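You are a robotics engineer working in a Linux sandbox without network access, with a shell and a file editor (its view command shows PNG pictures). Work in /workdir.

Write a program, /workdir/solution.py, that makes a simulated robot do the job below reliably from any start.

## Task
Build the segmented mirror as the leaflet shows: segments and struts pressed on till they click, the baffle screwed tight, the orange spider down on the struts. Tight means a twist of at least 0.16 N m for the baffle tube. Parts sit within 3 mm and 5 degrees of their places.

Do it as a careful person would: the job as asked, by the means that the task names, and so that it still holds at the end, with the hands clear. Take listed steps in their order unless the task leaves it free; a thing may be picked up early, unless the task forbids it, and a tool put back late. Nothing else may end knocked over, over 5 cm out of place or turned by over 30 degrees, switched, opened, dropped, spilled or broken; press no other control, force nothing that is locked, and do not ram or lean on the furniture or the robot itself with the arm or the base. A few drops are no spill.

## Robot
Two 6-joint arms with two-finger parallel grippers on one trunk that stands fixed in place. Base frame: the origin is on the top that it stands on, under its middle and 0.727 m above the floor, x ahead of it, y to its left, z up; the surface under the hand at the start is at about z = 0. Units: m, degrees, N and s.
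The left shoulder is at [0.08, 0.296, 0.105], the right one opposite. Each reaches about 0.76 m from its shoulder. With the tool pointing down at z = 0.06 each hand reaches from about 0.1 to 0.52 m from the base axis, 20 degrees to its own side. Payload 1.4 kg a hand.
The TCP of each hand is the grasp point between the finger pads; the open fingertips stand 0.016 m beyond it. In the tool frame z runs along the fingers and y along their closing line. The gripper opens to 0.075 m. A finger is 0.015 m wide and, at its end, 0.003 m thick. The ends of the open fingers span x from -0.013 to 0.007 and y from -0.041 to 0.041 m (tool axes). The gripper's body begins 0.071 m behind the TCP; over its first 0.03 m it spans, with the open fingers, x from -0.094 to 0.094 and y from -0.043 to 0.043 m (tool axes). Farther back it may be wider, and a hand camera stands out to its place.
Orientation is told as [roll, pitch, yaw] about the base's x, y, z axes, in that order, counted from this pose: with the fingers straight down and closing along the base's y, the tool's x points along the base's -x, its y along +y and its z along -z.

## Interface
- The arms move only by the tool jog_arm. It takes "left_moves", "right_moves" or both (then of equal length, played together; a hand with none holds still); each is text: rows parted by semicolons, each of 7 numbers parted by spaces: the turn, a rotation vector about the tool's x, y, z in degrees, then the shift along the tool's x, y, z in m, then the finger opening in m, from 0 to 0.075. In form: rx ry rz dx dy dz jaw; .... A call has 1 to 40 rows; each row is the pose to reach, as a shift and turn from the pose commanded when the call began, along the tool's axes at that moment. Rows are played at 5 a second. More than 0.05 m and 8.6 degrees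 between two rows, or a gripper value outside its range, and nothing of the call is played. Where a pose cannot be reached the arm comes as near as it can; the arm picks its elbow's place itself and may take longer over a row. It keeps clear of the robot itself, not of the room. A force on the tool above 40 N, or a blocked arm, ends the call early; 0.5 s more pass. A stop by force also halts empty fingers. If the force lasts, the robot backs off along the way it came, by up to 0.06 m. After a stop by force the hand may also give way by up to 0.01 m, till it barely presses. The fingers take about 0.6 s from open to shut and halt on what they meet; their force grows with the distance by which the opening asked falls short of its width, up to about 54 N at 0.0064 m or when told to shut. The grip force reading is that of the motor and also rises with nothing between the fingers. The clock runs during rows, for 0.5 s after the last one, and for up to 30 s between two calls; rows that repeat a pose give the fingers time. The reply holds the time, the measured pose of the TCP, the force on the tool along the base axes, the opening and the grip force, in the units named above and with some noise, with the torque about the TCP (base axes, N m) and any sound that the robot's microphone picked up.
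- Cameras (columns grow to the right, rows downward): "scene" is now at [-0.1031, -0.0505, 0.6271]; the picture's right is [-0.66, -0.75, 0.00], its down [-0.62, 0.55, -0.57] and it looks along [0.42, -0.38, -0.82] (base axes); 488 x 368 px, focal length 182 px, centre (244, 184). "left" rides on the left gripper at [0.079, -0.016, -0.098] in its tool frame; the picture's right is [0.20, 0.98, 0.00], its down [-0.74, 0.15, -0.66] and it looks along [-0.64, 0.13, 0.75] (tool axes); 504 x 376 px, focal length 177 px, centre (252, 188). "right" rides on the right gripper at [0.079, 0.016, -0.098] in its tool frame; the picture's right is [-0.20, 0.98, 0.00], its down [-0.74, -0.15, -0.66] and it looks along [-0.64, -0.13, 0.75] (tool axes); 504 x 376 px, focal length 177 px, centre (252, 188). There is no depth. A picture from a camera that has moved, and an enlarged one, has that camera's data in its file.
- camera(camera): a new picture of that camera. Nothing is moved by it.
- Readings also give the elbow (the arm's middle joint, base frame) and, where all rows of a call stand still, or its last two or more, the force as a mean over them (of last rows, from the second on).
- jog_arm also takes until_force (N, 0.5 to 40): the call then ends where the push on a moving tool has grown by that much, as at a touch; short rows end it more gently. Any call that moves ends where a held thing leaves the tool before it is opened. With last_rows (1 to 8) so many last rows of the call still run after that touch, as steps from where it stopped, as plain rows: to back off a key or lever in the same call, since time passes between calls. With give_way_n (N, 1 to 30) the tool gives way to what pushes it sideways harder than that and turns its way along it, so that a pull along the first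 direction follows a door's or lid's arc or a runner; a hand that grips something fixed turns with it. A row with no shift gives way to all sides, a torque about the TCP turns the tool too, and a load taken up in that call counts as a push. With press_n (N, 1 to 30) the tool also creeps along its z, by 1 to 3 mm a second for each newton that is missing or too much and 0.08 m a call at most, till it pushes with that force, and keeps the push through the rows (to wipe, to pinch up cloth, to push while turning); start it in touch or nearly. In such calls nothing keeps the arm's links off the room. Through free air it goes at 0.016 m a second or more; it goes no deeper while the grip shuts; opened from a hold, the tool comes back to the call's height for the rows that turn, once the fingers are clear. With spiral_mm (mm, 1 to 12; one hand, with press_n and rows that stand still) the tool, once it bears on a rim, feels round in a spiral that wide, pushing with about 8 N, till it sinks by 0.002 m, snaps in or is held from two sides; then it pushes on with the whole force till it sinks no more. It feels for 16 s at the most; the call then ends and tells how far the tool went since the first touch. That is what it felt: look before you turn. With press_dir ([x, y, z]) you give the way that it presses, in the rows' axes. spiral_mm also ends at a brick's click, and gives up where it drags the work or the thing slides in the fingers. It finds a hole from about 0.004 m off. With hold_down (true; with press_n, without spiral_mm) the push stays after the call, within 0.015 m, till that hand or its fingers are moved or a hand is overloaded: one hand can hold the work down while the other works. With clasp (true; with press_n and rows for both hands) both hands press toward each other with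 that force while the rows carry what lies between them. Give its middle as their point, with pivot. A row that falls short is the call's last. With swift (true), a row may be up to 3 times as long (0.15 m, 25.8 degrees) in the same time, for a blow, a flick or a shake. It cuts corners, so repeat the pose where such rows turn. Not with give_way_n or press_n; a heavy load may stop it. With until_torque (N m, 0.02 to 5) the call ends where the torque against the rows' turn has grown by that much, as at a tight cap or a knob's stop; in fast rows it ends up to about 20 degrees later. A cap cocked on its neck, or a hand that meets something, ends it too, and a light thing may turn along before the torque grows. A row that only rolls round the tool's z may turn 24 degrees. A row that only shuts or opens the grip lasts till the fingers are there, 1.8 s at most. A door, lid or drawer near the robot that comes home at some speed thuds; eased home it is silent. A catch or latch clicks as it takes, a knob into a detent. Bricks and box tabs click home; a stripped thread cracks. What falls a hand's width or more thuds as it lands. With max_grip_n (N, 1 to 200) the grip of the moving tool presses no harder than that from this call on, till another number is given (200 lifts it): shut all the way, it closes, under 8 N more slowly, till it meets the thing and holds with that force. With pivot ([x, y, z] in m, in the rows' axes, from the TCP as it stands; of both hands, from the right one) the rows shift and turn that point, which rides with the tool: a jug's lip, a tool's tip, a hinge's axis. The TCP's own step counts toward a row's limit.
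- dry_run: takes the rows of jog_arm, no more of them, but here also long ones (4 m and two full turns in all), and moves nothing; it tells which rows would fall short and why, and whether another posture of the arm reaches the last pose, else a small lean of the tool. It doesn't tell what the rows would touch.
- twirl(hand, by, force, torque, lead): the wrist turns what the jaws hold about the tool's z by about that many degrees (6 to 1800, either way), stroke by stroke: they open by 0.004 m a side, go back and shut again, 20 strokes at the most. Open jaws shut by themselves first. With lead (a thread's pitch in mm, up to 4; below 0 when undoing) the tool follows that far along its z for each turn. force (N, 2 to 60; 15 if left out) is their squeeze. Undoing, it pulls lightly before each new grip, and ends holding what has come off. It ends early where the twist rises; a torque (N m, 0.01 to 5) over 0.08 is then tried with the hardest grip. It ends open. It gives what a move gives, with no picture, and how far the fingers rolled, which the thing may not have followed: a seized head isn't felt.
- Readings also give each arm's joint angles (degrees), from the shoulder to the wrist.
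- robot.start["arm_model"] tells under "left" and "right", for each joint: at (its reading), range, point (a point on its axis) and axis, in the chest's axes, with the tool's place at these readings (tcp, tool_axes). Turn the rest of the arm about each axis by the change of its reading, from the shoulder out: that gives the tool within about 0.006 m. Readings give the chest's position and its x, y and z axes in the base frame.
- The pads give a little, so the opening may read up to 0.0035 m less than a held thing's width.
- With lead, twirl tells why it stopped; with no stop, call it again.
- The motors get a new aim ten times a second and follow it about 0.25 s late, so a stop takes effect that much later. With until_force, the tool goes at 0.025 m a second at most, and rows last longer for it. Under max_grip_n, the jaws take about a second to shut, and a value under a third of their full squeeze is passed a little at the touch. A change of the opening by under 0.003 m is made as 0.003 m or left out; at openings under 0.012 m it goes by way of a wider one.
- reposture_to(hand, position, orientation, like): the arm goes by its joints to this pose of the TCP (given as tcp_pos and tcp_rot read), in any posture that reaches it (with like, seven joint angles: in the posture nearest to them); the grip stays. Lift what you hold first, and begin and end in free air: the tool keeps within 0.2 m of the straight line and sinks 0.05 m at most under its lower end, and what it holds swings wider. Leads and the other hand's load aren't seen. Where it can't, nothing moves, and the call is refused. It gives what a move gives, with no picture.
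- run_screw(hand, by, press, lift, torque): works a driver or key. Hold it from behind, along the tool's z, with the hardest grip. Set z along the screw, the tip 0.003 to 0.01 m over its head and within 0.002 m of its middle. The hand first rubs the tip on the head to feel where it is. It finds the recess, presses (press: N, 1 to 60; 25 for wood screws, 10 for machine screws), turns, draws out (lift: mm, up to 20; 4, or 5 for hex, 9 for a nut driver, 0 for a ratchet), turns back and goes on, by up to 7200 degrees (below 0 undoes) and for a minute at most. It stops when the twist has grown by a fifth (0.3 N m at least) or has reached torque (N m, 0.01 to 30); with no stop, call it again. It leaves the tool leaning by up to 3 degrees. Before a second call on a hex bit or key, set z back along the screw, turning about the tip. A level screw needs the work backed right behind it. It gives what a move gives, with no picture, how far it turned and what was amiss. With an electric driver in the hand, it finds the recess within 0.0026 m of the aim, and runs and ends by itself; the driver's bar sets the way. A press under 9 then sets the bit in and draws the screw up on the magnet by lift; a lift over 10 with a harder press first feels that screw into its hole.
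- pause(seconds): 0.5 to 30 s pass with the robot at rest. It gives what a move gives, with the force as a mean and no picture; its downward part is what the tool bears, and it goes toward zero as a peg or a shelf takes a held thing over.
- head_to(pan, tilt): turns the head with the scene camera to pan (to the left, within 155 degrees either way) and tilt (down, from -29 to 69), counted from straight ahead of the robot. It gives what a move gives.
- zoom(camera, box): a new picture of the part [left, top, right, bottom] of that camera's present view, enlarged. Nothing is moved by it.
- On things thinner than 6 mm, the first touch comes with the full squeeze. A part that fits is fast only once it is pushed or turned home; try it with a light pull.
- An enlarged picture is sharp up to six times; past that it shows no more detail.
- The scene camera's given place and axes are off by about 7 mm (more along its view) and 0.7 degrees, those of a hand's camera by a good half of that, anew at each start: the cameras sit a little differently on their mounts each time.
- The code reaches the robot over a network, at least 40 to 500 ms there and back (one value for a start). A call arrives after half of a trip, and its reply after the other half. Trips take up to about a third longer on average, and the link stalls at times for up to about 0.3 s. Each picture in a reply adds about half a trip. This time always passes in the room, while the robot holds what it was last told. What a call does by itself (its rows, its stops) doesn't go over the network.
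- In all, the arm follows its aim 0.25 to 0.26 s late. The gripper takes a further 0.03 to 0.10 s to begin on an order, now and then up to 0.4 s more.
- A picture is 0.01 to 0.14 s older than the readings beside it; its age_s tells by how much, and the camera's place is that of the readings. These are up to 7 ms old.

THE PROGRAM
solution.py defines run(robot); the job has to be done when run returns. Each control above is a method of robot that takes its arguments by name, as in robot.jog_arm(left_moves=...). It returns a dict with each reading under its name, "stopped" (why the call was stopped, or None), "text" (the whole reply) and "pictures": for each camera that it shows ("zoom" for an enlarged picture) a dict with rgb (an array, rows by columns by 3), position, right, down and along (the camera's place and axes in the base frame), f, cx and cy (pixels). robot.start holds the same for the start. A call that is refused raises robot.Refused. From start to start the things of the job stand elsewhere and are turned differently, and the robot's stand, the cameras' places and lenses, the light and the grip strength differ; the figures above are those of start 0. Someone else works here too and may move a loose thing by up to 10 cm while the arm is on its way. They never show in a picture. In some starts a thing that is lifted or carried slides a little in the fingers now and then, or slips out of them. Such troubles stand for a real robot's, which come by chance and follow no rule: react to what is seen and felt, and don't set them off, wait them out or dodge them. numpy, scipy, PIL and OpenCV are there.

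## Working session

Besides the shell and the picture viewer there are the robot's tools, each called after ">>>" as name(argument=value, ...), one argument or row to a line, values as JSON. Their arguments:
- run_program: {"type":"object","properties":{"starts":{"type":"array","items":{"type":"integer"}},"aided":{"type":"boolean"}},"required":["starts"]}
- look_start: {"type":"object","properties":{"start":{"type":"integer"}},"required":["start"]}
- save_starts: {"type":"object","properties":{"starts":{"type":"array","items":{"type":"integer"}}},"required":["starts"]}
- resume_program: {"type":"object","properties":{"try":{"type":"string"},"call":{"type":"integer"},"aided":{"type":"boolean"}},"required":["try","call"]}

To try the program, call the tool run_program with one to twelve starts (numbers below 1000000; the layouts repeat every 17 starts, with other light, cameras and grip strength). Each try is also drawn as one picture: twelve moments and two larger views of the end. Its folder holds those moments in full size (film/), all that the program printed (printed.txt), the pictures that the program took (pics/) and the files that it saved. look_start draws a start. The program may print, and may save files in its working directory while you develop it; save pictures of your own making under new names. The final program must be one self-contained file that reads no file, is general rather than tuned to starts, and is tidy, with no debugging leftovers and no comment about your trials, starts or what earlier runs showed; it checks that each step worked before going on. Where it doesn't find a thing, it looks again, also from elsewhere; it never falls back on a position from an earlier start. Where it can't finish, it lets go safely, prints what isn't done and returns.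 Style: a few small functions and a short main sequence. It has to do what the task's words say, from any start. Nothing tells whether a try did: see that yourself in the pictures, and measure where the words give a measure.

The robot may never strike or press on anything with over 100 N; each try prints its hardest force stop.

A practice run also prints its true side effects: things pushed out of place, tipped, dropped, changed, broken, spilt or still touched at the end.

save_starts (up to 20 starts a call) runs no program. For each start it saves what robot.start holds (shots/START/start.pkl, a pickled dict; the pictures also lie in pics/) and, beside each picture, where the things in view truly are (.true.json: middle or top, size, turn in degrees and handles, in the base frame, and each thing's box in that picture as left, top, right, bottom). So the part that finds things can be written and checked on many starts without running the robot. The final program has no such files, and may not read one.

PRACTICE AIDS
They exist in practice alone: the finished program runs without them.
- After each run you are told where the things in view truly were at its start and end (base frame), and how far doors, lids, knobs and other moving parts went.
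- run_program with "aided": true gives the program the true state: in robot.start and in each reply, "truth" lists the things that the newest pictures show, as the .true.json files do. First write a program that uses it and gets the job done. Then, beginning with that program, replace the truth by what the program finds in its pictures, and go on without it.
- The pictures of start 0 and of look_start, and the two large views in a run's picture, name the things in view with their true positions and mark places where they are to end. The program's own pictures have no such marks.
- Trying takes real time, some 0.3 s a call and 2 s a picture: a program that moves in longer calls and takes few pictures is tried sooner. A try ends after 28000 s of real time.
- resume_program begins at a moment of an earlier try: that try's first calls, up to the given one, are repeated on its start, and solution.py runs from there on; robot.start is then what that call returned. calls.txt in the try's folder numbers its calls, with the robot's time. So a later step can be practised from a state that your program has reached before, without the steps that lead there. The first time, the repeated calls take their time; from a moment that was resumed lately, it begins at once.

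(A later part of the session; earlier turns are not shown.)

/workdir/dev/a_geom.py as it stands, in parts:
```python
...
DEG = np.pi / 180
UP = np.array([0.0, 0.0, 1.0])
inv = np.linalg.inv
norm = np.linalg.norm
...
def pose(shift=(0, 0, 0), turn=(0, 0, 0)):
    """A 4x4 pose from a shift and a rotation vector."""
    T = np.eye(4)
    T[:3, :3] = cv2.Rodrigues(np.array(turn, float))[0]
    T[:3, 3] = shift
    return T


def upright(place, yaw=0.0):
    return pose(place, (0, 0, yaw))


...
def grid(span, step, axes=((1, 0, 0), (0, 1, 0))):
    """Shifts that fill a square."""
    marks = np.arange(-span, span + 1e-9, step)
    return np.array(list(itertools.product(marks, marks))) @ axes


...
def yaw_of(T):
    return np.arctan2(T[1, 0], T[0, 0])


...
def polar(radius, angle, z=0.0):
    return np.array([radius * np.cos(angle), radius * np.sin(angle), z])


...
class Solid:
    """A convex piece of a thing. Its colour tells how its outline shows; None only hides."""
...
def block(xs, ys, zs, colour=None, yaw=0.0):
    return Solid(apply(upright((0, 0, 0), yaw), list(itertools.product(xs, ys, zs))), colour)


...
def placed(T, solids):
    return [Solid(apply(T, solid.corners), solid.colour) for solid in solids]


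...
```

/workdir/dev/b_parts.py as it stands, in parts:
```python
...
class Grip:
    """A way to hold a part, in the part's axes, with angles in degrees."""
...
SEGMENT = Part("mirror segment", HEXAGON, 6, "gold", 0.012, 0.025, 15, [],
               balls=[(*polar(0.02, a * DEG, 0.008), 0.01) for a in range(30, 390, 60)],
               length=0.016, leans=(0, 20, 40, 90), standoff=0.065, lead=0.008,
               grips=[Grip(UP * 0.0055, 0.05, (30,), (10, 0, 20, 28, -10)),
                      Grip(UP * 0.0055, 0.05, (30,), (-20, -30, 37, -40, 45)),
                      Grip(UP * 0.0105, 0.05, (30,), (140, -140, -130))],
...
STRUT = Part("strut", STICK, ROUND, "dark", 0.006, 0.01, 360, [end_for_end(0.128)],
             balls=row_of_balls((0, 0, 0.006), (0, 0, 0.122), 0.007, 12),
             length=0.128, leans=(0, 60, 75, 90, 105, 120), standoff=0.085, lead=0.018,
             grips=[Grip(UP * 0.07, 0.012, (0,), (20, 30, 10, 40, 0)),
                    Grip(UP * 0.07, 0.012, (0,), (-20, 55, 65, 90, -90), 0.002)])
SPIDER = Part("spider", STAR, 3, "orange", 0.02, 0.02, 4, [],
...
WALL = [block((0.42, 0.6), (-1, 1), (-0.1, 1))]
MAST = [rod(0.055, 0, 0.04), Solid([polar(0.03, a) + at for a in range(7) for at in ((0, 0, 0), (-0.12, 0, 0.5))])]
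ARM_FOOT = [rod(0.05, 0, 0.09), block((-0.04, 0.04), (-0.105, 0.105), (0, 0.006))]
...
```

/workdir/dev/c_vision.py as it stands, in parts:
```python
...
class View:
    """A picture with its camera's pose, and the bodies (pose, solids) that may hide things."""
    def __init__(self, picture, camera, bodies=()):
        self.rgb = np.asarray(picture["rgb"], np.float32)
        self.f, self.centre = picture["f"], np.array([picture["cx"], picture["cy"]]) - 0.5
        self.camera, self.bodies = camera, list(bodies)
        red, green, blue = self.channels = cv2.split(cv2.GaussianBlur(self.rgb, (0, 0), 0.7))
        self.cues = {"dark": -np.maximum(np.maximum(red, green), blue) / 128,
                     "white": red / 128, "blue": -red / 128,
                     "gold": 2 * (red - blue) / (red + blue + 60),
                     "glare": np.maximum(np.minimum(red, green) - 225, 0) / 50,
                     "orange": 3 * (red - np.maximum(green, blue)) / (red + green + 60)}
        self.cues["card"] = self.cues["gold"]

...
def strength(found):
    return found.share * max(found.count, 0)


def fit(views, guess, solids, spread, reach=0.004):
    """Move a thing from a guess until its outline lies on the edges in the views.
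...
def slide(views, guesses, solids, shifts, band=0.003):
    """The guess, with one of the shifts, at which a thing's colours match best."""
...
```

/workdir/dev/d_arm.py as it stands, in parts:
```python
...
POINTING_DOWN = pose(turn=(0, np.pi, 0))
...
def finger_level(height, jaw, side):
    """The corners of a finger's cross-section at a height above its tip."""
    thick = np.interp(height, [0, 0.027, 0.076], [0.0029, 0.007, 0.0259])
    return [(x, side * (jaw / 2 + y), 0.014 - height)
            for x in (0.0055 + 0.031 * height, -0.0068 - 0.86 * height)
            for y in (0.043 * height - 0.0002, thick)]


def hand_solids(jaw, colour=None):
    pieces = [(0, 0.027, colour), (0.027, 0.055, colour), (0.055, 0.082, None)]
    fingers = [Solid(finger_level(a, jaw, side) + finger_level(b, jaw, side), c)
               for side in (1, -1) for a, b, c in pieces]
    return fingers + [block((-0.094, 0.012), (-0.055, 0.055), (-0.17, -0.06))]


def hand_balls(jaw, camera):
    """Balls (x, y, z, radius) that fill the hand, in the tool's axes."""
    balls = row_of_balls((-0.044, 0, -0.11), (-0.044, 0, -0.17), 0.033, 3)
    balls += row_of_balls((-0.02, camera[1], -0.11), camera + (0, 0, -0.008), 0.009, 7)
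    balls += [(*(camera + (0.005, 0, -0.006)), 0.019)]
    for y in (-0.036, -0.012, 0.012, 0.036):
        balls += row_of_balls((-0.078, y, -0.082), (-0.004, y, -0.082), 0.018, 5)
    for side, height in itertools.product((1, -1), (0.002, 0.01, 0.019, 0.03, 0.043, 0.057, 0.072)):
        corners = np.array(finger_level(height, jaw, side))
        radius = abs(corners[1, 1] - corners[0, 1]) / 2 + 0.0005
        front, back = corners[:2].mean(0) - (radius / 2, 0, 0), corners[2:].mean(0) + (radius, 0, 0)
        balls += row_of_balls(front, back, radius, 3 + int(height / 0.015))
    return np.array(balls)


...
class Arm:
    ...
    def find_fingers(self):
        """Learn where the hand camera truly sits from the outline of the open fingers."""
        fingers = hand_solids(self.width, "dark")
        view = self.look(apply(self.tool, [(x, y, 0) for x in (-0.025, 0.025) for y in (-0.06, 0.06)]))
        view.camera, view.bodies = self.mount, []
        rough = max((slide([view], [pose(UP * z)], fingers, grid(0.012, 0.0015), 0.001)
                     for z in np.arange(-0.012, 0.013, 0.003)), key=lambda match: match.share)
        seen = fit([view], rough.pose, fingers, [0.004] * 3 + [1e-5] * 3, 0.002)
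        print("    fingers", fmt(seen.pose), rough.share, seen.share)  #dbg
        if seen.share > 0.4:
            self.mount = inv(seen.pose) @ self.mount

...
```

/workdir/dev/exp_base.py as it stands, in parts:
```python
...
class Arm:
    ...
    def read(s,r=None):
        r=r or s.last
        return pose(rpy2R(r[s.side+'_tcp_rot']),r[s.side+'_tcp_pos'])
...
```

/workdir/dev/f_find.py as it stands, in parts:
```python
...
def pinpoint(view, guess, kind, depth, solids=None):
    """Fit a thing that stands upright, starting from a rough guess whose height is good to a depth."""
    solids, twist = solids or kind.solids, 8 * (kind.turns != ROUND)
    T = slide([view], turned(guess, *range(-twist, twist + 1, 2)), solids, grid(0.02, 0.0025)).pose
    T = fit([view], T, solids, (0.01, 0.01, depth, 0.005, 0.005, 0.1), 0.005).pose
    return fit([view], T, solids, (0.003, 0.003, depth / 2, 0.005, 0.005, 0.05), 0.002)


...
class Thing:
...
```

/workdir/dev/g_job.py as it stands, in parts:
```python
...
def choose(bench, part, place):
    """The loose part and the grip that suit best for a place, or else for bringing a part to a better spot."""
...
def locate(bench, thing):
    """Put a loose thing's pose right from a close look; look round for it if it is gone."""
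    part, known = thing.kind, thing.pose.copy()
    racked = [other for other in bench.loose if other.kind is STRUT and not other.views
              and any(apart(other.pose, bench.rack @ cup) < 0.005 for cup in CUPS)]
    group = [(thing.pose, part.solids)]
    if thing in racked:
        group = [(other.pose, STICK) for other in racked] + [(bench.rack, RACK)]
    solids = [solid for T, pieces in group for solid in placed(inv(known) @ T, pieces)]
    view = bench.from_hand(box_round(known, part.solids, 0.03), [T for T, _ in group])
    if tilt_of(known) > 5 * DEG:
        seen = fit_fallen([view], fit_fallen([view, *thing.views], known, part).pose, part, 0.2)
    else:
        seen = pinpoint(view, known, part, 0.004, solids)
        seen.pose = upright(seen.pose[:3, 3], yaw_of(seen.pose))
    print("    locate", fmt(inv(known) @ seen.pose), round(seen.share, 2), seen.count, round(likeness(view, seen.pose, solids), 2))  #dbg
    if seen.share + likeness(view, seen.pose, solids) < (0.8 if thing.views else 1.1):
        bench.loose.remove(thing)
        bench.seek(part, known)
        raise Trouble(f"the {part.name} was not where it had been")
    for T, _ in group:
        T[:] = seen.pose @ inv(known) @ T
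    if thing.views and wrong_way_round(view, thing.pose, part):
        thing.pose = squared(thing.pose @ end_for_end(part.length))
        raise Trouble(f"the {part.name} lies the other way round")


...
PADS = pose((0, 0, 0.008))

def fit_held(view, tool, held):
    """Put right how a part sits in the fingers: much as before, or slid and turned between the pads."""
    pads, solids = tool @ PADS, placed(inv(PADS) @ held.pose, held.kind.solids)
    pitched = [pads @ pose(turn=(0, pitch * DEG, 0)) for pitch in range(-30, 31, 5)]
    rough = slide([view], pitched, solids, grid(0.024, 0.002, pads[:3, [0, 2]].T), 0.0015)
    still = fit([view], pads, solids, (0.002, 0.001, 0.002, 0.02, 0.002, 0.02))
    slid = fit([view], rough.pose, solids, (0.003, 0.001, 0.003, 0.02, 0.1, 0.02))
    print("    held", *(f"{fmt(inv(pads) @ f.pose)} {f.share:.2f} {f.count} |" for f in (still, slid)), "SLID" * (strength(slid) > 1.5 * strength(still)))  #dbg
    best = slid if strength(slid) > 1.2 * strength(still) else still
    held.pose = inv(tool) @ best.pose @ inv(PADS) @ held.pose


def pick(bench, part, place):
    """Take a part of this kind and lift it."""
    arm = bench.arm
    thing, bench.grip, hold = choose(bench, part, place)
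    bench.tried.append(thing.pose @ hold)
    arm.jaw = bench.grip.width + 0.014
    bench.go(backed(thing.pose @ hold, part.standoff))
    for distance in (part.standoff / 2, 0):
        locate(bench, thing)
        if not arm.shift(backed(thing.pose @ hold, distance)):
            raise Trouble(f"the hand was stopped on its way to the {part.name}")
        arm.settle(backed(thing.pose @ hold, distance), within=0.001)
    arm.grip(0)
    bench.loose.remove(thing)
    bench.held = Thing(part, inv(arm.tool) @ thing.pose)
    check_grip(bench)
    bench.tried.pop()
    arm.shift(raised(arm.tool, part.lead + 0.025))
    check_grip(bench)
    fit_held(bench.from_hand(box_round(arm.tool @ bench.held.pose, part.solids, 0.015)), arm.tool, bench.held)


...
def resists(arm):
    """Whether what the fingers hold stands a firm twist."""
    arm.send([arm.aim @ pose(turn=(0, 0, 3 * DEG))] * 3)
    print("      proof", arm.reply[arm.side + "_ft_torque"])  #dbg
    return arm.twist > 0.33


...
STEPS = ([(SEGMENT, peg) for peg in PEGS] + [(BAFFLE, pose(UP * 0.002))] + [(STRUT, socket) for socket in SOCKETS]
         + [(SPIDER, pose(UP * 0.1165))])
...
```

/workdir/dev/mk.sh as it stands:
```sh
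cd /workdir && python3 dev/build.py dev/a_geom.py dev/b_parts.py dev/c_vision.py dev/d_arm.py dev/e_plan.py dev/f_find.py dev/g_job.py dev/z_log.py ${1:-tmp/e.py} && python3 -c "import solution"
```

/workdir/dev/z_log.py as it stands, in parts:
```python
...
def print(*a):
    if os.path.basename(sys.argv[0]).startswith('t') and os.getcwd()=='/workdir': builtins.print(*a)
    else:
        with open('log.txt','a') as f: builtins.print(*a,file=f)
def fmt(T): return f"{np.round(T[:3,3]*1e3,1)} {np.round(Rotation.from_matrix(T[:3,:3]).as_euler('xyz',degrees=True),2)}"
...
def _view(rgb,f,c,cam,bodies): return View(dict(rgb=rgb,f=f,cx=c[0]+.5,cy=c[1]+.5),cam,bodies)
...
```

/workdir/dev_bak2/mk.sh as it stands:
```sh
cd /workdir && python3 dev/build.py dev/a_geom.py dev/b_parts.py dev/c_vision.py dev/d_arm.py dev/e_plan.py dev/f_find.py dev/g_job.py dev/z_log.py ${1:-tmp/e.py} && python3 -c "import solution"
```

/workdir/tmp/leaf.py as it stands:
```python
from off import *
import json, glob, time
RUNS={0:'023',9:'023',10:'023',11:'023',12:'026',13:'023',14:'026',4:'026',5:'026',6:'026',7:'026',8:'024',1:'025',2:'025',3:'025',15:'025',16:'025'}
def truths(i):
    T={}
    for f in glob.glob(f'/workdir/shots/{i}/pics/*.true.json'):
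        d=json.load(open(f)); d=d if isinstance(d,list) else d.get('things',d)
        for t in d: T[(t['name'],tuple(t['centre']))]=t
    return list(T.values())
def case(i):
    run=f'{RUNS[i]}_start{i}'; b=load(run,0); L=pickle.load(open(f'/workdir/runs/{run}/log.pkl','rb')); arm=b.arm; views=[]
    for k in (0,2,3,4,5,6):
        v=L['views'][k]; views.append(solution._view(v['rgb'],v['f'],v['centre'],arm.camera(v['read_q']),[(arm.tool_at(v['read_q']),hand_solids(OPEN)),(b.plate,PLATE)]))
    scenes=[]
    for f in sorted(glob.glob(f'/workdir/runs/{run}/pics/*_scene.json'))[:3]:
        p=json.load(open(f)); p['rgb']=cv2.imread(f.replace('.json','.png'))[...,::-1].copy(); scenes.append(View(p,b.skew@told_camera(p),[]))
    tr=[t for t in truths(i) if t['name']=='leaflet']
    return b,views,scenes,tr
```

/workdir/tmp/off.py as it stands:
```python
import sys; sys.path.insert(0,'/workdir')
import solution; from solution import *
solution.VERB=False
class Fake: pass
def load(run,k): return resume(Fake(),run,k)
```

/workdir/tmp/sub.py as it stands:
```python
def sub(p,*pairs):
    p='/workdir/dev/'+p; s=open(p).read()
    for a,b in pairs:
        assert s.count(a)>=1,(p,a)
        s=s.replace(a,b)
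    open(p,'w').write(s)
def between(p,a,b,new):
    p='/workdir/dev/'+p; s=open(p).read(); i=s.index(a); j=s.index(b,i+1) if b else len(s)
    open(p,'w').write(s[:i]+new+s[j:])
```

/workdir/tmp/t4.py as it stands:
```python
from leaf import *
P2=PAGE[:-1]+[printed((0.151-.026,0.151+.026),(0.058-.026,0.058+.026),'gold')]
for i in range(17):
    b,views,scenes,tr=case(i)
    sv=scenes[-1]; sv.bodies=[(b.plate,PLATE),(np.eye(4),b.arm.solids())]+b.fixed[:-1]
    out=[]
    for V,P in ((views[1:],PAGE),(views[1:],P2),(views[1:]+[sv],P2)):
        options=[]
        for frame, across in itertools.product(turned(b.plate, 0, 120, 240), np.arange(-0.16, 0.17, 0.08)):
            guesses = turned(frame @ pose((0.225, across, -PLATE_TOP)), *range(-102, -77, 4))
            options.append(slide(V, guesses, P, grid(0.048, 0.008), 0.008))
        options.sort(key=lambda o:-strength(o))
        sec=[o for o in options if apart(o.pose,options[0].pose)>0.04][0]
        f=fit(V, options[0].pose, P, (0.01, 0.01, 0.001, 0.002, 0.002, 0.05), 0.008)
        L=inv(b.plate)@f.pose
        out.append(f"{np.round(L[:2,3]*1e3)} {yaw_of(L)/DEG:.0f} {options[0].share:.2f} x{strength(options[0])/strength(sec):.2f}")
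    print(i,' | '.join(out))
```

```bash
cd /workdir && cat log.txt | tail -30; rm -f log.txt; cat > tmp/t_held.py <<'E'
from off import *
import builtins, time, multiprocessing as mp
S=solution; S.print=lambda *a:None; S.fit=S._fit; fit=S._fit
D=pickle.load(open('tmp/held.pkl','rb'))
_init=View.__init__
def cue(mode):
    def init(self,*a,**k):
        _init(self,*a,**k)
        if mode=='tanh': self.cues['gold']=0.5*np.tanh(self.cues['gold']/0.5)
        if mode=='tanh7': self.cues['gold']=0.7*np.tanh(self.cues['gold']/0.7)
        if mode=='clip': self.cues['gold']=np.minimum(self.cues['gold'],0.45)
    View.__init__=init
def new_fit(view,tool,held):
    pads, solids = tool @ PADS, placed(inv(PADS) @ held.pose, held.kind.solids)
    pitched = [pads @ pose(turn=(0, pitch * DEG, 0)) for pitch in range(-30, 31, 5)]
    rough = slide([view], pitched, solids, grid(0.024, 0.002, pads[:3, [0, 2]].T), 0.0015)
    fits=[fit([view], pads, solids, (0.002, 0.0005, 0.002, 0.01, 0.002, 0.01),r) for r in (0.001,0.0025,0.005)]
    slid = fit([view], rough.pose, solids, (0.003, 0.0005, 0.003, 0.01, 0.1, 0.01))
    still=max(fits,key=strength)
    best = slid if strength(slid) > 1.3 * strength(still) else still
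    held.pose = inv(tool) @ best.pose @ inv(PADS) @ held.pose
SOL={}
def one(a):
    n,mode,fn,sig=a; d=D[n]; cue(mode); part=STEPS[d['k']][0]; rng=np.random.default_rng(n)
    key=(d['run'],d['k'])
    if key not in SOL: SOL.clear(); SOL[key]=[(T,[Solid(c,k) for c,k in L]) for T,L in d['bodies']]
    V=S._view(cv2.imdecode(d['rgb'],1),d['f'],d['centre'],d['camera'],[(d['tool'],hand_solids(d['width']))]+SOL[key])
    held=Thing(part,pose(rng.normal(size=3)*(sig,sig/4,sig))@d['ref'])
    (fit_held if fn=='old' else new_fit)(V,d['tool'],held)
    e=(d['tool']@held.pose)[:3,3]-(d['tool']@d['ref'])[:3,3]
    return norm(e[:2])
if __name__=='__main__':
    for arg in sys.argv[1:]:
        mode,fn,sig,kinds=arg.split(','); idx=[n for n,d in enumerate(D) if STEPS[d['k']][0].name[:2] in kinds.split('+')]; t=time.time()
        with mp.Pool(2) as p: E=np.array(p.map(one,[(n,mode,fn,float(sig)) for n in idx],chunksize=8))*1e3
        for name in kinds.split('+'):
            m=np.array([STEPS[D[n]['k']][0].name[:2]==name for n in idx]); e=E[m]
            builtins.print(arg,name,len(e),'median %.2f p90 %.2f >1: %d >2: %d'%(np.median(e),np.percentile(e,90),(e>1).sum(),(e>2).sum()),[(D[n]['run'][1:],D[n]['i'],round(x,1)) for n,x in zip(np.array(idx)[m],e) if x>2][:8],round(time.time()-t))
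E
timeout 570 python3 tmp/t_held.py raw,old,0.0015,mi+ba+st+sp tanh,old,0.0015,mi
```

```text
023_start10 [25, 26, 27, 28] moved
023_start11 [25, 26, 27, 28] moved
023_start12 [42, 43, 44, 45] moved
023_start9 [45, 46, 47, 48] moved
024_start4 [27, 28, 29, 30] moved
024_start4 [34, 35, 36, 37] moved
024_start8 [17, 18, 19, 20] moved
025_start15 [12, 13, 14, 15] moved
025_start15 [72, 73, 74, 75] moved
025_start3 [66, 67, 68, 69] moved
026_start12 [12, 13, 14, 15] moved
026_start4 [19, 20, 21, 22] moved
903
raw,old,0.0015,mi+ba+st+sp mi 527 median 0.07 p90 0.21 >1: 2 >2: 1 [('25_start3', 31, np.float64(2.5))] 111
raw,old,0.0015,mi+ba+st+sp ba 93 median 0.11 p90 0.47 >1: 6 >2: 2 [('25_start16', 57, np.float64(2.4)), ('26_start14', 70, np.float64(5.9))] 111
raw,old,0.0015,mi+ba+st+sp st 216 median 0.21 p90 0.54 >1: 8 >2: 2 [('23_start11', 64, np.float64(4.0)), ('24_start6', 65, np.float64(4.5))] 111
raw,old,0.0015,mi+ba+st+sp sp 67 median 0.08 p90 0.46 >1: 3 >2: 0 [] 111
tanh,old,0.0015,mi mi 527 median 0.08 p90 0.20 >1: 1 >2: 1 [('25_start3', 31, np.float64(2.5))] 71
```

```bash
cd /workdir && timeout 578 python3 tmp/t_held.py tanh,new,0.0015,mi+ba+st+sp raw,old,0.003,mi tanh,old,0.003,mi tanh,new,0.003,mi
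```

```text
tanh,new,0.0015,mi+ba+st+sp mi 527 median 0.07 p90 0.18 >1: 0 >2: 0 [] 142
tanh,new,0.0015,mi+ba+st+sp ba 93 median 0.11 p90 0.47 >1: 8 >2: 1 [('26_start14', 70, np.float64(5.3))] 142
tanh,new,0.0015,mi+ba+st+sp st 216 median 0.21 p90 0.50 >1: 3 >2: 2 [('23_start0', 80, np.float64(2.4)), ('25_start1', 73, np.float64(2.9))] 142
tanh,new,0.0015,mi+ba+st+sp sp 67 median 0.08 p90 0.35 >1: 2 >2: 0 [] 142
raw,old,0.003,mi mi 527 median 0.08 p90 0.26 >1: 3 >2: 2 [('24_start5', 53, np.float64(3.4)), ('25_start3', 31, np.float64(2.5))] 69
tanh,old,0.003,mi mi 527 median 0.08 p90 0.22 >1: 2 >2: 1 [('25_start3', 31, np.float64(2.5))] 63
tanh,new,0.003,mi mi 527 median 0.08 p90 0.20 >1: 0 >2: 0 [] 76
```

```bash
cd /workdir && python3 - <<'E'
import pickle,numpy as np,sys
sys.path.insert(0,'tmp')
from scipy.spatial.transform import Rotation
for run,g in (('023_start10',25),('023_start11',25),('023_start12',42),('023_start9',45),('024_start4',27),('024_start4',34),('024_start8',17),('025_start15',12),('025_start15',72),('025_start3',66),('026_start12',12),('026_start4',19)):
    L=pickle.load(open(f'runs/{run}/log.pkl','rb')); print(run,g)
    for i in range(g,g+4):
        F=[f for f in L['fits'] if f['views']==[i] and not isinstance(f['solids'],int)][:2]
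        print('   ',i,*[f"{np.round((np.linalg.inv(F[0]['guess'])@f['pose'])[:3,3]*1e3,1)} {np.round(np.degrees(Rotation.from_matrix((np.linalg.inv(F[0]['guess'])@f['pose'])[:3,:3]).as_rotvec()),1)} {f['share']:.2f} {f['count']} |" for f in F])
E
```

```text
023_start10 25
    25 [-0.1  0.3  0. ] [-0.6 -0.1  0.2] 0.89 178 | [-0.3  0.2  0.3] [-0.5 -0.5  0.2] 0.88 175 |
    26 [0.6 0.  2.9] [ 0.2  0.  -0.2] 0.92 116 | [0.6 0.  2.8] [ 0.1  0.3 -0.3] 0.90 114 |
    27 [-0.  -0.   0.1] [ 0.1  0.  -0. ] 0.90 119 | [ 0.  -0.  -0.1] [ 0.1  0.3 -0.1] 0.90 118 |
    28 [-0.1  0.   0.1] [0.2 0.  0.1] 0.93 126 | [-0.   0.1 -0.1] [0.2 0.3 0.1] 0.93 125 |
023_start11 25
    25 [-0.   0.3 -1.2] [ 0.7 -0.3  0.3] 0.82 162 | [-0.3  0.5 -0.5] [ 0.7 -1.6  0.1] 0.92 183 |
    26 [-2.   0.6  1.5] [ 1. -0. -0.] 0.66 57 | [ 1.8 -0.  10.3] [ 0.5 -4.3  0.4] 0.88 76 |
    27 [ 0.  -0.1 -0.1] [-0.2  0.  -0.2] 0.93 90 | [ 0.  -0.1 -0.1] [ 0.   0.1 -0.1] 0.95 92 |
    28 [-0.  -0.  -0.1] [-0.3  0.   0. ] 0.98 101 | [-0.1  0.  -0.2] [-0.1  0.3  0.1] 0.98 101 |
023_start12 42
    42 [0.8 0.5 0.1] [-0.5 -0.  -0.2] 0.93 166 | [0.8 0.5 0.2] [-0.5 -0.4 -0.2] 0.89 160 |
    43 [0.3 0.2 1.8] [-0.7 -0.1 -0.2] 0.81 91 | [-0.   0.1  3.1] [ 0.1 -3.6  0.2] 0.89 98 |
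    44 [ 0. -0.  0.] [ 0.1 -0.1  0.2] 0.80 94 | [-0.3 -0.1  1.7] [ 1.5 -4.2  0.8] 0.91 105 |
    45 [-0.1 -0.   0.1] [0.5 0.  0.3] 0.94 110 | [-0.1 -0.  -0. ] [0.4 0.4 0.2] 0.93 110 |
023_start9 45
    45 [-0.2 -0.1  0.1] [ 0.4 -0.   0.2] 0.90 168 | [-0.2 -0.1  0.2] [ 0.4 -0.1  0.2] 0.89 166 |
    46 [0.1 0.3 3.9] [-0.1  0.1 -0.2] 0.88 90 | [ 0.8 -0.1  2.6] [ 0.   1.4 -0.1] 0.88 90 |
    47 [ 0.1 -0.  -0.2] [0.1 0.1 0.1] 0.88 95 | [ 0.7 -0.3 -1.4] [0.2 1.1 0.1] 0.94 101 |
    48 [ 0.3 -0.2 -0.7] [0.5 0.1 0. ] 0.86 93 | [ 0.5 -0.3 -1.2] [ 0.2  1.  -0.1] 0.92 98 |
024_start4 27
    27 [ 0.1 -0.1 -0.7] [-0.6 -0.1 -0.1] 0.87 164 | [-0.  -0.2 -0.4] [-0.5 -0.6 -0. ] 0.85 162 |
    28 [1.1 0.1 5.1] [-1.1 -0.1  0.1] 0.80 86 | [ 0.7 -0.1  6. ] [-0.2 -1.8  0.6] 0.84 92 |
    29 [-0.1 -0.1  0.4] [-0.3 -0.   0. ] 0.84 87 | [-0.2 -0.1  0.7] [ 0.6 -1.2  0.3] 0.86 89 |
    30 [-0.   0.1 -0.1] [ 0.5 -0.   0.2] 0.91 97 | [-0.   0.1  0. ] [ 0.7 -0.3  0.3] 0.93 99 |
024_start4 34
    34 [-0.3 -0.7  0.1] [-0.4 -0.1 -0. ] 0.85 171 | [-0.4 -0.7  0.2] [-0.4 -0.4  0. ] 0.86 173 |
    35 [ 1.  -0.   4.5] [0.  0.  0.3] 0.87 96 | [1.2 0.  4.2] [-0.   0.7  0.3] 0.87 96 |
    36 [0.3 0.  3.3] [0.6 0.1 0.3] 0.83 85 | [0.4 0.1 2.8] [-0.2  1.5  0. ] 0.87 90 |
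    37 [ 0.1  0.  -0.1] [0.2 0.  0.2] 0.88 93 | [ 0.1 -0.  -0.5] [-0.7  1.3 -0.3] 0.88 95 |
024_start8 17
    17 [ 0.3  0.8 -0.6] [-1.5 -0.2 -0.2] 0.79 143 | [-0.2  0.6  0.5] [-1.3 -1.8  0.1] 0.79 143 |
    18 [-0.3 -0.1  0.6] [ 0.5 -0.1  0.1] 0.75 95 | [-0.9 -0.3  1.9] [ 0.5 -2.3  0.6] 0.87 109 |
    19 [ 0. -0.  0.] [0.  0.  0.2] 0.88 120 | [ 0.1  0.  -0.2] [-0.1  0.5  0.1] 0.88 119 |
    20 [ 0.  -0.  -0.1] [-0.3  0.  -0.1] 0.91 125 | [ 0.1  0.  -0.4] [-0.3  0.5 -0.2] 0.86 119 |
025_start15 12
    12 [ 0.4  0.6 -0.3] [-1.1 -0.1  0. ] 0.87 159 | [ 0.3  0.5 -0. ] [-1.  -0.6  0.1] 0.89 163 |
    13 [0.7 0.1 2.6] [ 0.7 -0.1  0. ] 0.75 94 | [ 0.5 -0.   3.1] [ 0.7 -1.   0.1] 0.75 95 |
    14 [-0.1 -0.1  0.2] [-0.  -0.1  0.3] 0.81 107 | [-0.1 -0.1  0.5] [ 0.1 -0.7  0.4] 0.83 110 |
    15 [ 0.  -0.1 -0.1] [-0.6 -0.  -0.3] 0.85 115 | [-0.  -0.1  0.1] [-0.6 -0.3 -0.3] 0.84 114 |
025_start15 72
    72 [0.3 0.5 0.8] [0.1 0.  0.3] 0.76 86 | [-1.5  0.   2.9] [-0.3  1.5  0.1] 0.77 82 |
    73 [-0.4  0.4  0.4] [ 0.4  0.  -0.4] 0.70 59 | [-7.6 -1.3  8.5] [-0.4  6.1  0.2] 0.97 58 |
    74 [-0.2 -0.3  0.3] [-0.2  0.   0.1] 0.95 57 | [-5.9 -1.1  5.1] [-0.5  4.5  0.6] 0.89 54 |
    75 [ 0.1 -0.  -0.1] [-0.1  0.  -0. ] 0.98 59 | [-5.6 -0.9  4.7] [-0.3  4.5  0.5] 0.93 57 |
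025_start3 66
    66 [ 0.2 -0.1  0.6] [-0.1  0.  -0.1] 0.84 52 | [-0.3 -0.2  1.2] [-0.3  0.5  0.1] 0.84 47 |
    67 [-0.4 -0.1  0.4] [ 0.1  0.  -0. ] 0.82 63 | [-9.1 -1.3  9.6] [-0.3  7.   0.2] 0.97 59 |
    68 [-0.2  0.   0.1] [-0.1  0.   0. ] 0.76 61 | [-9.6 -1.2 10. ] [-0.5  7.9  0.3] 0.95 59 |
    69 [ 0.1 -0.1  0. ] [-0.2 -0.   0.2] 0.92 58 | [-4.7 -0.5  3.6] [-0.3  3.7  0.4] 0.89 56 |
026_start12 12
    12 [0.1 0.1 0.2] [-0.4 -0.1 -0.2] 0.97 177 | [0.1 0.1 0.3] [-0.4 -0.4 -0.2] 0.98 178 |
    13 [ 0.1  0.  -0.1] [-0.2 -0.  -0.1] 0.87 111 | [-0.  -0.   0.2] [-0.1 -0.6  0. ] 0.87 111 |
    14 [ 0.5 -0.1  6. ] [0.4 0.  0.5] 0.93 118 | [ 0.5 -0.1  5.9] [0.4 0.4 0.5] 0.94 119 |
    15 [-0.1 -0.   0.1] [-0.1  0.1 -0.1] 0.98 128 | [-0.  -0.  -0.2] [-0.2  0.7 -0.2] 0.97 128 |
026_start4 19
    19 [ 0.1 -0.3 -0. ] [ 0.1 -0.  -0. ] 0.87 152 | [ 0.1 -0.3 -0. ] [ 0.1  0.  -0.1] 0.85 151 |
    20 [0.6 0.1 5. ] [-0.5 -0.  -0.1] 0.84 96 | [ 0.3 -0.   5.7] [-0.2 -1.2  0.1] 0.89 101 |
    21 [ 0.1  0.  -0.1] [-0.  -0.1  0.3] 0.87 101 | [-0.  -0.   0.3] [ 0.1 -0.8  0.4] 0.89 103 |
    22 [-0.1  0.   0.2] [ 0.6 -0.   0.3] 0.94 110 | [-0.3 -0.1  0.6] [ 0.6 -0.6  0.3] 0.97 115 |
```

```bash
cd /workdir/tmp && cat > p.py <<'E'
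from sub import *
between('d_arm.py','def hand_solids(','\n\n\ndef hand_balls','''def hand_solids(jaw, upper="dark"):
    """The fingers and the palm. Only the lower parts of the fingers are exact; the rest can be left colourless."""
    pieces = [(0, 0.027, "dark"), (0.027, 0.055, "dark"), (0.055, 0.082, upper)]
    fingers = [Solid(finger_level(a, jaw, side) + finger_level(b, jaw, side), colour)
               for side in (1, -1) for a, b, colour in pieces]
    return fingers + [block((-0.094, 0.012), (-0.055, 0.055), (-0.17, -0.06), upper)]''')
sub('d_arm.py',('hand_solids(self.width, "dark")','hand_solids(self.width, None)'))
sub('c_vision.py',('"gold": 2 * (red - blue) / (red + blue + 60),','"gold": 0.5 * np.tanh(4 * (red - blue) / (red + blue + 60)),'))
E
python3 p.py; cd ..; sh dev/mk.sh; sed -i "s/if mode=='tanh':.*/pass/" tmp/t_held.py; timeout 500 python3 tmp/t_held.py raw,new,0.0015,ba+st raw,old,0.0015,ba+st raw,new,0.003,ba+st;  python3 tmp/t4.py | cut -d'|' -f1,3 | head -20
```

```text
raw,new,0.0015,ba+st ba 93 median 0.10 p90 0.49 >1: 9 >2: 0 [] 34
raw,new,0.0015,ba+st st 216 median 0.26 p90 0.78 >1: 17 >2: 8 [('23_start0', 73, np.float64(3.1)), ('24_start6', 65, np.float64(2.6)), ('24_start7', 68, np.float64(2.3)), ('25_start1', 73, np.float64(2.9)), ('25_start1', 81, np.float64(3.3)), ('26_start14', 86, np.float64(5.8)), ('26_start4', 63, np.float64(4.9)), ('26_start7', 61, np.float64(2.3))] 34
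raw,old,0.0015,ba+st ba 93 median 0.11 p90 0.68 >1: 8 >2: 2 [('25_start16', 57, np.float64(2.6)), ('26_start14', 70, np.float64(5.6))] 28
raw,old,0.0015,ba+st st 216 median 0.30 p90 1.68 >1: 33 >2: 19 [('23_start11', 64, np.float64(27.6)), ('23_start12', 71, np.float64(2.0)), ('24_start6', 65, np.float64(28.1)), ('24_start7', 68, np.float64(2.4)), ('24_start7', 84, np.float64(5.1)), ('24_start8', 75, np.float64(3.0)), ('24_start8', 76, np.float64(2.6)), ('24_start8', 77, np.float64(2.6))] 28
raw,new,0.003,ba+st ba 93 median 0.11 p90 0.57 >1: 8 >2: 1 [('26_start14', 70, np.float64(5.6))] 34
raw,new,0.003,ba+st st 216 median 0.36 p90 1.88 >1: 31 >2: 21 [('23_start0', 80, np.float64(6.1)), ('23_start10', 94, np.float64(4.2)), ('23_start11', 64, np.float64(2.8)), ('24_start6', 65, np.float64(4.1)), ('24_start7', 68, np.float64(2.4)), ('24_start8', 67, np.float64(3.8)), ('24_start8', 69, np.float64(3.1)), ('24_start8', 82, np.float64(4.3))] 34
0 [233. -87.] -96 0.37 x3.13 | [233. -87.] -96 0.34 x3.23
1 [236. -56.] -98 0.35 x2.21 | [240. -53.] -99 0.32 x2.48
2 [249. -52.] -90 0.38 x2.61 | [249. -52.] -90 0.36 x2.74
3 [243. -67.] -88 0.33 x2.59 | [244. -67.] -89 0.29 x2.91
4 [229.  41.] -95 0.36 x2.59 | [229.  41.] -95 0.34 x2.69
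5 [247. -99.] -88 0.37 x2.40 | [246. -99.] -88 0.35 x2.44
6 [218.  -1.] -90 0.39 x2.95 | [220.  -1.] -91 0.34 x2.98
7 [208. -49.] -91 0.34 x2.54 | [210. -51.] -91 0.30 x2.71
8 [226. -30.] -88 0.40 x2.31 | [226. -30.] -88 0.36 x2.57
9 [226.  41.] -81 0.31 x1.72 | [228.  45.] -81 0.32 x2.19
10 [194. -90.] -96 0.34 x3.08 | [191. -90.] -94 0.29 x2.98
11 [233. -83.] -89 0.39 x1.98 | [232. -83.] -89 0.38 x2.04
12 [199. -19.] -90 0.36 x2.85 | [199. -19.] -90 0.33 x3.90
13 [229. 135.] -91 0.45 x2.98 | [229. 135.] -91 0.43 x2.80
14 [228.  -6.] -82 0.45 x4.00 | [228.  -6.] -82 0.41 x4.05
15 [236.  89.] -93 0.35 x2.39 | [234.  90.] -93 0.34 x2.89
16 [241. -50.] -88 0.35 x2.94 | [240. -50.] -88 0.33 x2.95
```

```bash
cd /workdir/tmp && cat > p.py <<'E'
from sub import *
between('d_arm.py','def hand_solids(','\n\n\ndef hand_balls','''def hand_solids(jaw, colour=None):
    pieces = [(0, 0.027, colour), (0.027, 0.055, colour), (0.055, 0.082, None)]
    fingers = [Solid(finger_level(a, jaw, side) + finger_level(b, jaw, side), c)
               for side in (1, -1) for a, b, c in pieces]
    return fingers + [block((-0.094, 0.012), (-0.055, 0.055), (-0.17, -0.06))]''')
sub('d_arm.py',('hand_solids(self.width, None)','hand_solids(self.width, "dark")'))
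between('g_job.py','def fit_held(','\n\n\ndef pick','''def fit_held(view, tool, held):
    """Put right how a part sits in the fingers: much as before, slid down, or also turned between the pads."""
    pads, solids = tool @ PADS, placed(inv(PADS) @ held.pose, held.kind.solids)
    refine = lambda T, reach, pitch=0.002: fit([view], T, solids, (0.002, 0.0005, 0.002, 0.01, pitch, 0.01), reach)
    pitched = [pads @ pose(turn=(0, pitch * DEG, 0)) for pitch in range(-30, 31, 5)]
    sunk = slide([view], [pads], solids, -UP * np.arange(0, 0.025, 0.001)[:, None], 0.001)
    swung = slide([view], pitched, solids, grid(0.024, 0.002, pads[:3, [0, 2]].T), 0.0015)
    best = refine(pads, 0.001)
    note = f"{fmt(inv(pads) @ best.pose)} {best.share:.2f} {best.count} |"  #dbg
    for margin, rival in ((1.0, refine(pads, 0.003)), (1.1, refine(sunk.pose, 0.003)), (1.12, refine(swung.pose, 0.004, 0.1))):
        if rival.count > margin * best.count and rival.share > margin * best.share:
            best = rival
            note += f" {'SLID' if margin > 1 else 'wide'} {margin} {fmt(inv(pads) @ best.pose)} {best.share:.2f} {best.count} |"  #dbg
    print("    held", note)  #dbg
    held.pose = inv(tool) @ best.pose @ inv(PADS) @ held.pose''')
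E
python3 p.py; cd ..; sh dev/mk.sh; python3 - <<'E'
s=open('/workdir/tmp/t_held.py').read()
s=s.replace("    held=Thing(part,pose(rng.normal(size=3)*(sig,sig/4,sig))@d['ref'])\n","""    P=pose(rng.normal(size=3)*(sig,sig/4,sig))
    if mode=='sunk': P=pose(d['tool'][2,:3]*rng.uniform(0.003,0.012))@P
    if mode=='swung': P=pose(d['tool'][2,:3]*rng.uniform(0,0.006))@PADS@pose(turn=(0,rng.choice([-1,1])*rng.uniform(6,22)*DEG,0))@inv(PADS)@P
    held=Thing(part,P@d['ref'])
""")
open('/workdir/tmp/t_held.py','w').write(s)
E
timeout 570 python3 tmp/t_held.py raw,old,0.001,mi+ba+st+sp sunk,old,0.001,mi+ba+st+sp swung,old,0.001,mi+ba+st+sp
```

```text
raw,old,0.001,mi+ba+st+sp mi 527 median 0.07 p90 0.18 >1: 0 >2: 0 [] 131
raw,old,0.001,mi+ba+st+sp ba 93 median 0.11 p90 0.40 >1: 7 >2: 0 [] 131
raw,old,0.001,mi+ba+st+sp st 216 median 0.19 p90 0.53 >1: 6 >2: 4 [('23_start0', 80, np.float64(3.5)), ('24_start7', 68, np.float64(4.3)), ('25_start1', 73, np.float64(2.9)), ('26_start14', 86, np.float64(5.2))] 131
raw,old,0.001,mi+ba+st+sp sp 67 median 0.08 p90 0.46 >1: 1 >2: 0 [] 131
sunk,old,0.001,mi+ba+st+sp mi 527 median 0.08 p90 0.21 >1: 0 >2: 0 [] 131
sunk,old,0.001,mi+ba+st+sp ba 93 median 0.08 p90 0.47 >1: 8 >2: 0 [] 131
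sunk,old,0.001,mi+ba+st+sp st 216 median 0.21 p90 0.68 >1: 16 >2: 12 [('23_start0', 80, np.float64(4.2)), ('23_start11', 64, np.float64(4.7)), ('23_start9', 71, np.float64(5.3)), ('24_start7', 68, np.float64(8.2)), ('25_start1', 73, np.float64(3.1)), ('25_start16', 71, np.float64(4.4)), ('25_start2', 62, np.float64(3.8)), ('26_start12', 73, np.float64(3.0))] 131
sunk,old,0.001,mi+ba+st+sp sp 67 median 0.09 p90 0.37 >1: 2 >2: 0 [] 131
swung,old,0.001,mi+ba+st+sp mi 527 median 0.20 p90 0.50 >1: 17 >2: 2 [('23_start0', 57, np.float64(3.8)), ('26_start4', 32, np.float64(2.3))] 134
swung,old,0.001,mi+ba+st+sp ba 93 median 0.20 p90 1.16 >1: 11 >2: 2 [('23_start0', 68, np.float64(7.0)), ('26_start14', 70, np.float64(11.8))] 134
swung,old,0.001,mi+ba+st+sp st 216 median 0.63 p90 16.20 >1: 92 >2: 84 [('23_start0', 81, np.float64(9.9)), ('23_start0', 90, np.float64(15.6)), ('23_start10', 78, np.float64(13.6)), ('23_start10', 79, np.float64(7.0)), ('23_start10', 80, np.float64(16.2)), ('23_start10', 87, np.float64(17.8)), ('23_start10', 93, np.float64(16.2)), ('23_start10', 94, np.float64(7.6))] 134
swung,old,0.001,mi+ba+st+sp sp 67 median 0.12 p90 0.56 >1: 4 >2: 0 [] 134
```

```bash
cd /workdir/tmp && cat > p.py <<'E'
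from sub import *
between('g_job.py','    pitched = [pads @ pose(turn=(0, pitch * DEG, 0)) for pitch in range(-30','    best = refine(pads, 0.001)','''    pitched = [pads @ pose(turn=(0, pitch * DEG, 0)) for pitch in range(-33, 34, 3)]
    drops = -UP * np.arange(-0.004, 0.025, 0.001)[:, None]
    sways = np.vstack([drops[::2] + sway * np.cross(pads[:3, 1], UP) for sway in (-0.002, 0, 0.002)])
    sunk, swung = slide([view], [pads], solids, drops, 0.001), slide([view], pitched, solids, sways, 0.0015)
''')
sub('g_job.py',('(0.002, 0.0005, 0.002, 0.01, pitch, 0.01)','(0.0015, 0.0005, 0.0015, 0.01, pitch, 0.01)'),('drops = -UP','sinks = -UP'),('drops[::2]','sinks[::2]'),('solids, drops, 0.001','solids, sinks, 0.001'))
E
python3 p.py; cd ..; sh dev/mk.sh; timeout 570 python3 tmp/t_held.py raw,old,0.001,ba+st+sp sunk,old,0.001,ba+st+sp swung,old,0.001,mi+ba+st+sp
```

```text
raw,old,0.001,ba+st+sp ba 93 median 0.11 p90 0.39 >1: 7 >2: 0 [] 51
raw,old,0.001,ba+st+sp st 216 median 0.20 p90 0.49 >1: 3 >2: 3 [('23_start0', 80, np.float64(3.4)), ('25_start1', 73, np.float64(2.1)), ('26_start14', 78, np.float64(3.4))] 51
raw,old,0.001,ba+st+sp sp 67 median 0.08 p90 0.47 >1: 2 >2: 0 [] 51
sunk,old,0.001,ba+st+sp ba 93 median 0.10 p90 0.49 >1: 7 >2: 0 [] 50
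sunk,old,0.001,ba+st+sp st 216 median 0.22 p90 0.54 >1: 12 >2: 8 [('23_start10', 86, np.float64(2.3)), ('23_start11', 64, np.float64(4.0)), ('23_start12', 79, np.float64(2.6)), ('25_start16', 71, np.float64(3.0)), ('25_start2', 62, np.float64(9.7)), ('26_start14', 78, np.float64(3.4)), ('26_start4', 55, np.float64(2.5)), ('26_start4', 63, np.float64(3.1))] 50
sunk,old,0.001,ba+st+sp sp 67 median 0.09 p90 0.35 >1: 1 >2: 0 [] 50
swung,old,0.001,mi+ba+st+sp mi 527 median 0.20 p90 0.51 >1: 16 >2: 3 [('23_start0', 57, np.float64(4.1)), ('24_start4', 49, np.float64(3.2)), ('26_start4', 32, np.float64(2.2))] 101
swung,old,0.001,mi+ba+st+sp ba 93 median 0.24 p90 1.08 >1: 11 >2: 3 [('23_start0', 68, np.float64(6.9)), ('23_start9', 66, np.float64(2.4)), ('26_start14', 70, np.float64(12.0))] 101
swung,old,0.001,mi+ba+st+sp st 216 median 0.43 p90 14.95 >1: 76 >2: 74 [('23_start0', 74, np.float64(8.2)), ('23_start0', 83, np.float64(17.0)), ('23_start10', 78, np.float64(13.8)), ('23_start10', 95, np.float64(12.3)), ('23_start11', 64, np.float64(25.1)), ('23_start11', 66, np.float64(10.3)), ('23_start11', 67, np.float64(12.2)), ('23_start11', 71, np.float64(5.2))] 101
swung,old,0.001,mi+ba+st+sp sp 67 median 0.12 p90 0.53 >1: 3 >2: 0 [] 101
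```

```bash
cd /workdir/tmp && cat > p.py <<'E'
from sub import *
between('g_job.py','def fit_held(','\n\n\ndef pick','''def fit_held(view, tool, held):
    """Put right how a part sits in the fingers: much as before, slid down, or also turned between the pads."""
    pads, solids = tool @ PADS, placed(inv(PADS) @ held.pose, held.kind.solids)
    aside, sinks = np.cross(pads[:3, 1], UP), -UP * np.arange(-0.004, 0.025, 0.001)[:, None]
    pitched = [pads @ pose(turn=(0, pitch * DEG, 0)) for pitch in range(-33, 34, 3)]
    sunk = slide([view], [pads], solids, sinks, 0.001)
    swung = slide([view], pitched, solids, np.vstack([sinks[::2] + aside * x for x in (-0.002, 0, 0.002)]), 0.0015)
    options = []
    for guess, reach, pitch, odds in ((pads, 0.001, 0.002, 1), (pads, 0.003, 0.002, 1),
                                      (sunk.pose, 0.003, 0.002, 0.9), (swung.pose, 0.004, 0.1, 0.8)):
        found = fit([view], guess, solids, (0.001, 0.0005, 0.001, 0.01, pitch, 0.01), reach)
        options.append((odds * strength(found) / (1 + (aside @ (found.pose - pads)[:3, 3] / 0.008) ** 2), found))
    best = max(options, key=lambda option: option[0])[1]
    k = [o[1] is best for o in options].index(True); print("    held", k, fmt(inv(pads) @ best.pose), f"{best.share:.2f} {best.count}", [round(o[0]) for o in options], "SLID" * int(norm((best.pose - pads)[:3, 3]) > 0.003 or k == 3))  #dbg
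    held.pose = inv(tool) @ best.pose @ inv(PADS) @ held.pose''')
E
python3 p.py; cd ..; sh dev/mk.sh; timeout 570 python3 tmp/t_held.py raw,old,0.001,ba+st+sp sunk,old,0.001,ba+st+sp swung,old,0.001,mi+ba+st+sp raw,old,0.0025,mi+ba
```

```text
raw,old,0.001,ba+st+sp ba 93 median 0.10 p90 0.37 >1: 7 >2: 0 [] 47
raw,old,0.001,ba+st+sp st 216 median 0.25 p90 0.57 >1: 2 >2: 1 [('23_start0', 80, np.float64(2.3))] 47
raw,old,0.001,ba+st+sp sp 67 median 0.08 p90 0.37 >1: 1 >2: 0 [] 47
sunk,old,0.001,ba+st+sp ba 93 median 0.11 p90 0.64 >1: 7 >2: 0 [] 46
sunk,old,0.001,ba+st+sp st 216 median 0.27 p90 0.53 >1: 1 >2: 0 [] 46
sunk,old,0.001,ba+st+sp sp 67 median 0.12 p90 0.38 >1: 2 >2: 0 [] 46
swung,old,0.001,mi+ba+st+sp mi 527 median 0.19 p90 0.51 >1: 11 >2: 1 [('23_start0', 57, np.float64(3.8))] 95
swung,old,0.001,mi+ba+st+sp ba 93 median 0.23 p90 0.89 >1: 8 >2: 3 [('23_start0', 68, np.float64(7.2)), ('23_start0', 69, np.float64(4.3)), ('23_start9', 66, np.float64(15.3))] 95
swung,old,0.001,mi+ba+st+sp st 216 median 0.35 p90 11.00 >1: 49 >2: 47 [('23_start0', 83, np.float64(16.7)), ('23_start10', 78, np.float64(14.6)), ('23_start10', 92, np.float64(10.0)), ('23_start11', 64, np.float64(3.5)), ('23_start11', 66, np.float64(11.1)), ('23_start11', 72, np.float64(7.8)), ('23_start12', 63, np.float64(10.1)), ('23_start13', 70, np.float64(6.4))] 95
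swung,old,0.001,mi+ba+st+sp sp 67 median 0.12 p90 0.49 >1: 2 >2: 2 [('26_start6', 77, np.float64(2.1)), ('26_start7', 79, np.float64(2.3))] 95
raw,old,0.0025,mi+ba mi 527 median 0.09 p90 0.25 >1: 3 >2: 2 [('23_start11', 52, np.float64(6.9)), ('24_start8', 55, np.float64(2.1))] 57
raw,old,0.0025,mi+ba ba 93 median 0.12 p90 0.53 >1: 8 >2: 0 [] 57
```

```bash
cd /workdir/tmp && cat > p.py <<'E'
from sub import *
sub('g_job.py',('''        seen = pinpoint(view, known, part, 0.004, solids)
        seen.pose = upright(seen.pose[:3, 3], yaw_of(seen.pose))
''','''        seen = pinpoint(view, known, part, 0.004, solids)
        if thing not in racked:
            seen.pose = upright(seen.pose[:3, 3], yaw_of(seen.pose))
'''),('pose(turn=(0, 0, 3 * DEG))] * 3)','pose(turn=(0, 0, 5 * DEG))] * 3)'))
sub('b_parts.py',('(20, 30, 10, 40, 0)),\n                    Grip(UP * 0.07','(20, 30, 10, 35, 40, 0)),\n                    Grip(UP * 0.07'),('polar(0.03, a) + at','polar(0.048, a) + at'))
E
python3 p.py; cd ..; sh dev/mk.sh; cat > tmp/t6.py <<'E'
from leaf import *
for i in (4,7,14):
    b=load(f'026_start{i}',9); choose(b,STRUT,b.plate@STEPS[9][1])
b=load('026_start12',5); b.loose=[Thing(SEGMENT,upright((0.0906,-0.0238,0),9.3*DEG))]; b.tried=[]
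b.fixed[0]=(np.eye(4),MAST)
t,g,h=choose(b,SEGMENT,b.plate@STEPS[5][1]); print(fmt(t.pose@h@POINTING_DOWN))
for i in range(17):
    b=load(f'{RUNS[i]}_start{i}',0); print(i,sorted(round(norm(t.pose[:2,3]),3) for t in b.loose)[:2])
E
python3 tmp/t6.py
```

```text
  choose strut [ 600.5 -473.6    8. ] [  0.     0.   134.88] tilt 35 score 1.15
  choose strut [ 588.9 -468.9    7.5] [  0.     0.   135.19] tilt 35 score 1.15
  choose strut [ 611.1 -465.5    8.3] [  0.     0.   135.65] tilt 35 score 1.15
  choose mirror segment [ 90.6 -23.8   0. ] [0.  0.  9.3] tilt 20 score 0.56
[ 95.6 -25.7  20.5] [  0.  -20.  159.3]
0 [np.float64(0.159), np.float64(0.181)]
1 [np.float64(0.108), np.float64(0.167)]
2 [np.float64(0.136), np.float64(0.174)]
3 [np.float64(0.146), np.float64(0.201)]
4 [np.float64(0.173), np.float64(0.26)]
5 [np.float64(0.2), np.float64(0.279)]
6 [np.float64(0.123), np.float64(0.181)]
7 [np.float64(0.115), np.float64(0.216)]
8 [np.float64(0.136), np.float64(0.156)]
9 [np.float64(0.153), np.float64(0.178)]
10 [np.float64(0.183), np.float64(0.202)]
11 [np.float64(0.162), np.float64(0.276)]
12 [np.float64(0.099), np.float64(0.253)]
13 [np.float64(0.162), np.float64(0.172)]
14 [np.float64(0.294), np.float64(0.323)]
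15 [np.float64(0.127), np.float64(0.127)]
16 [np.float64(0.143), np.float64(0.255)]
```

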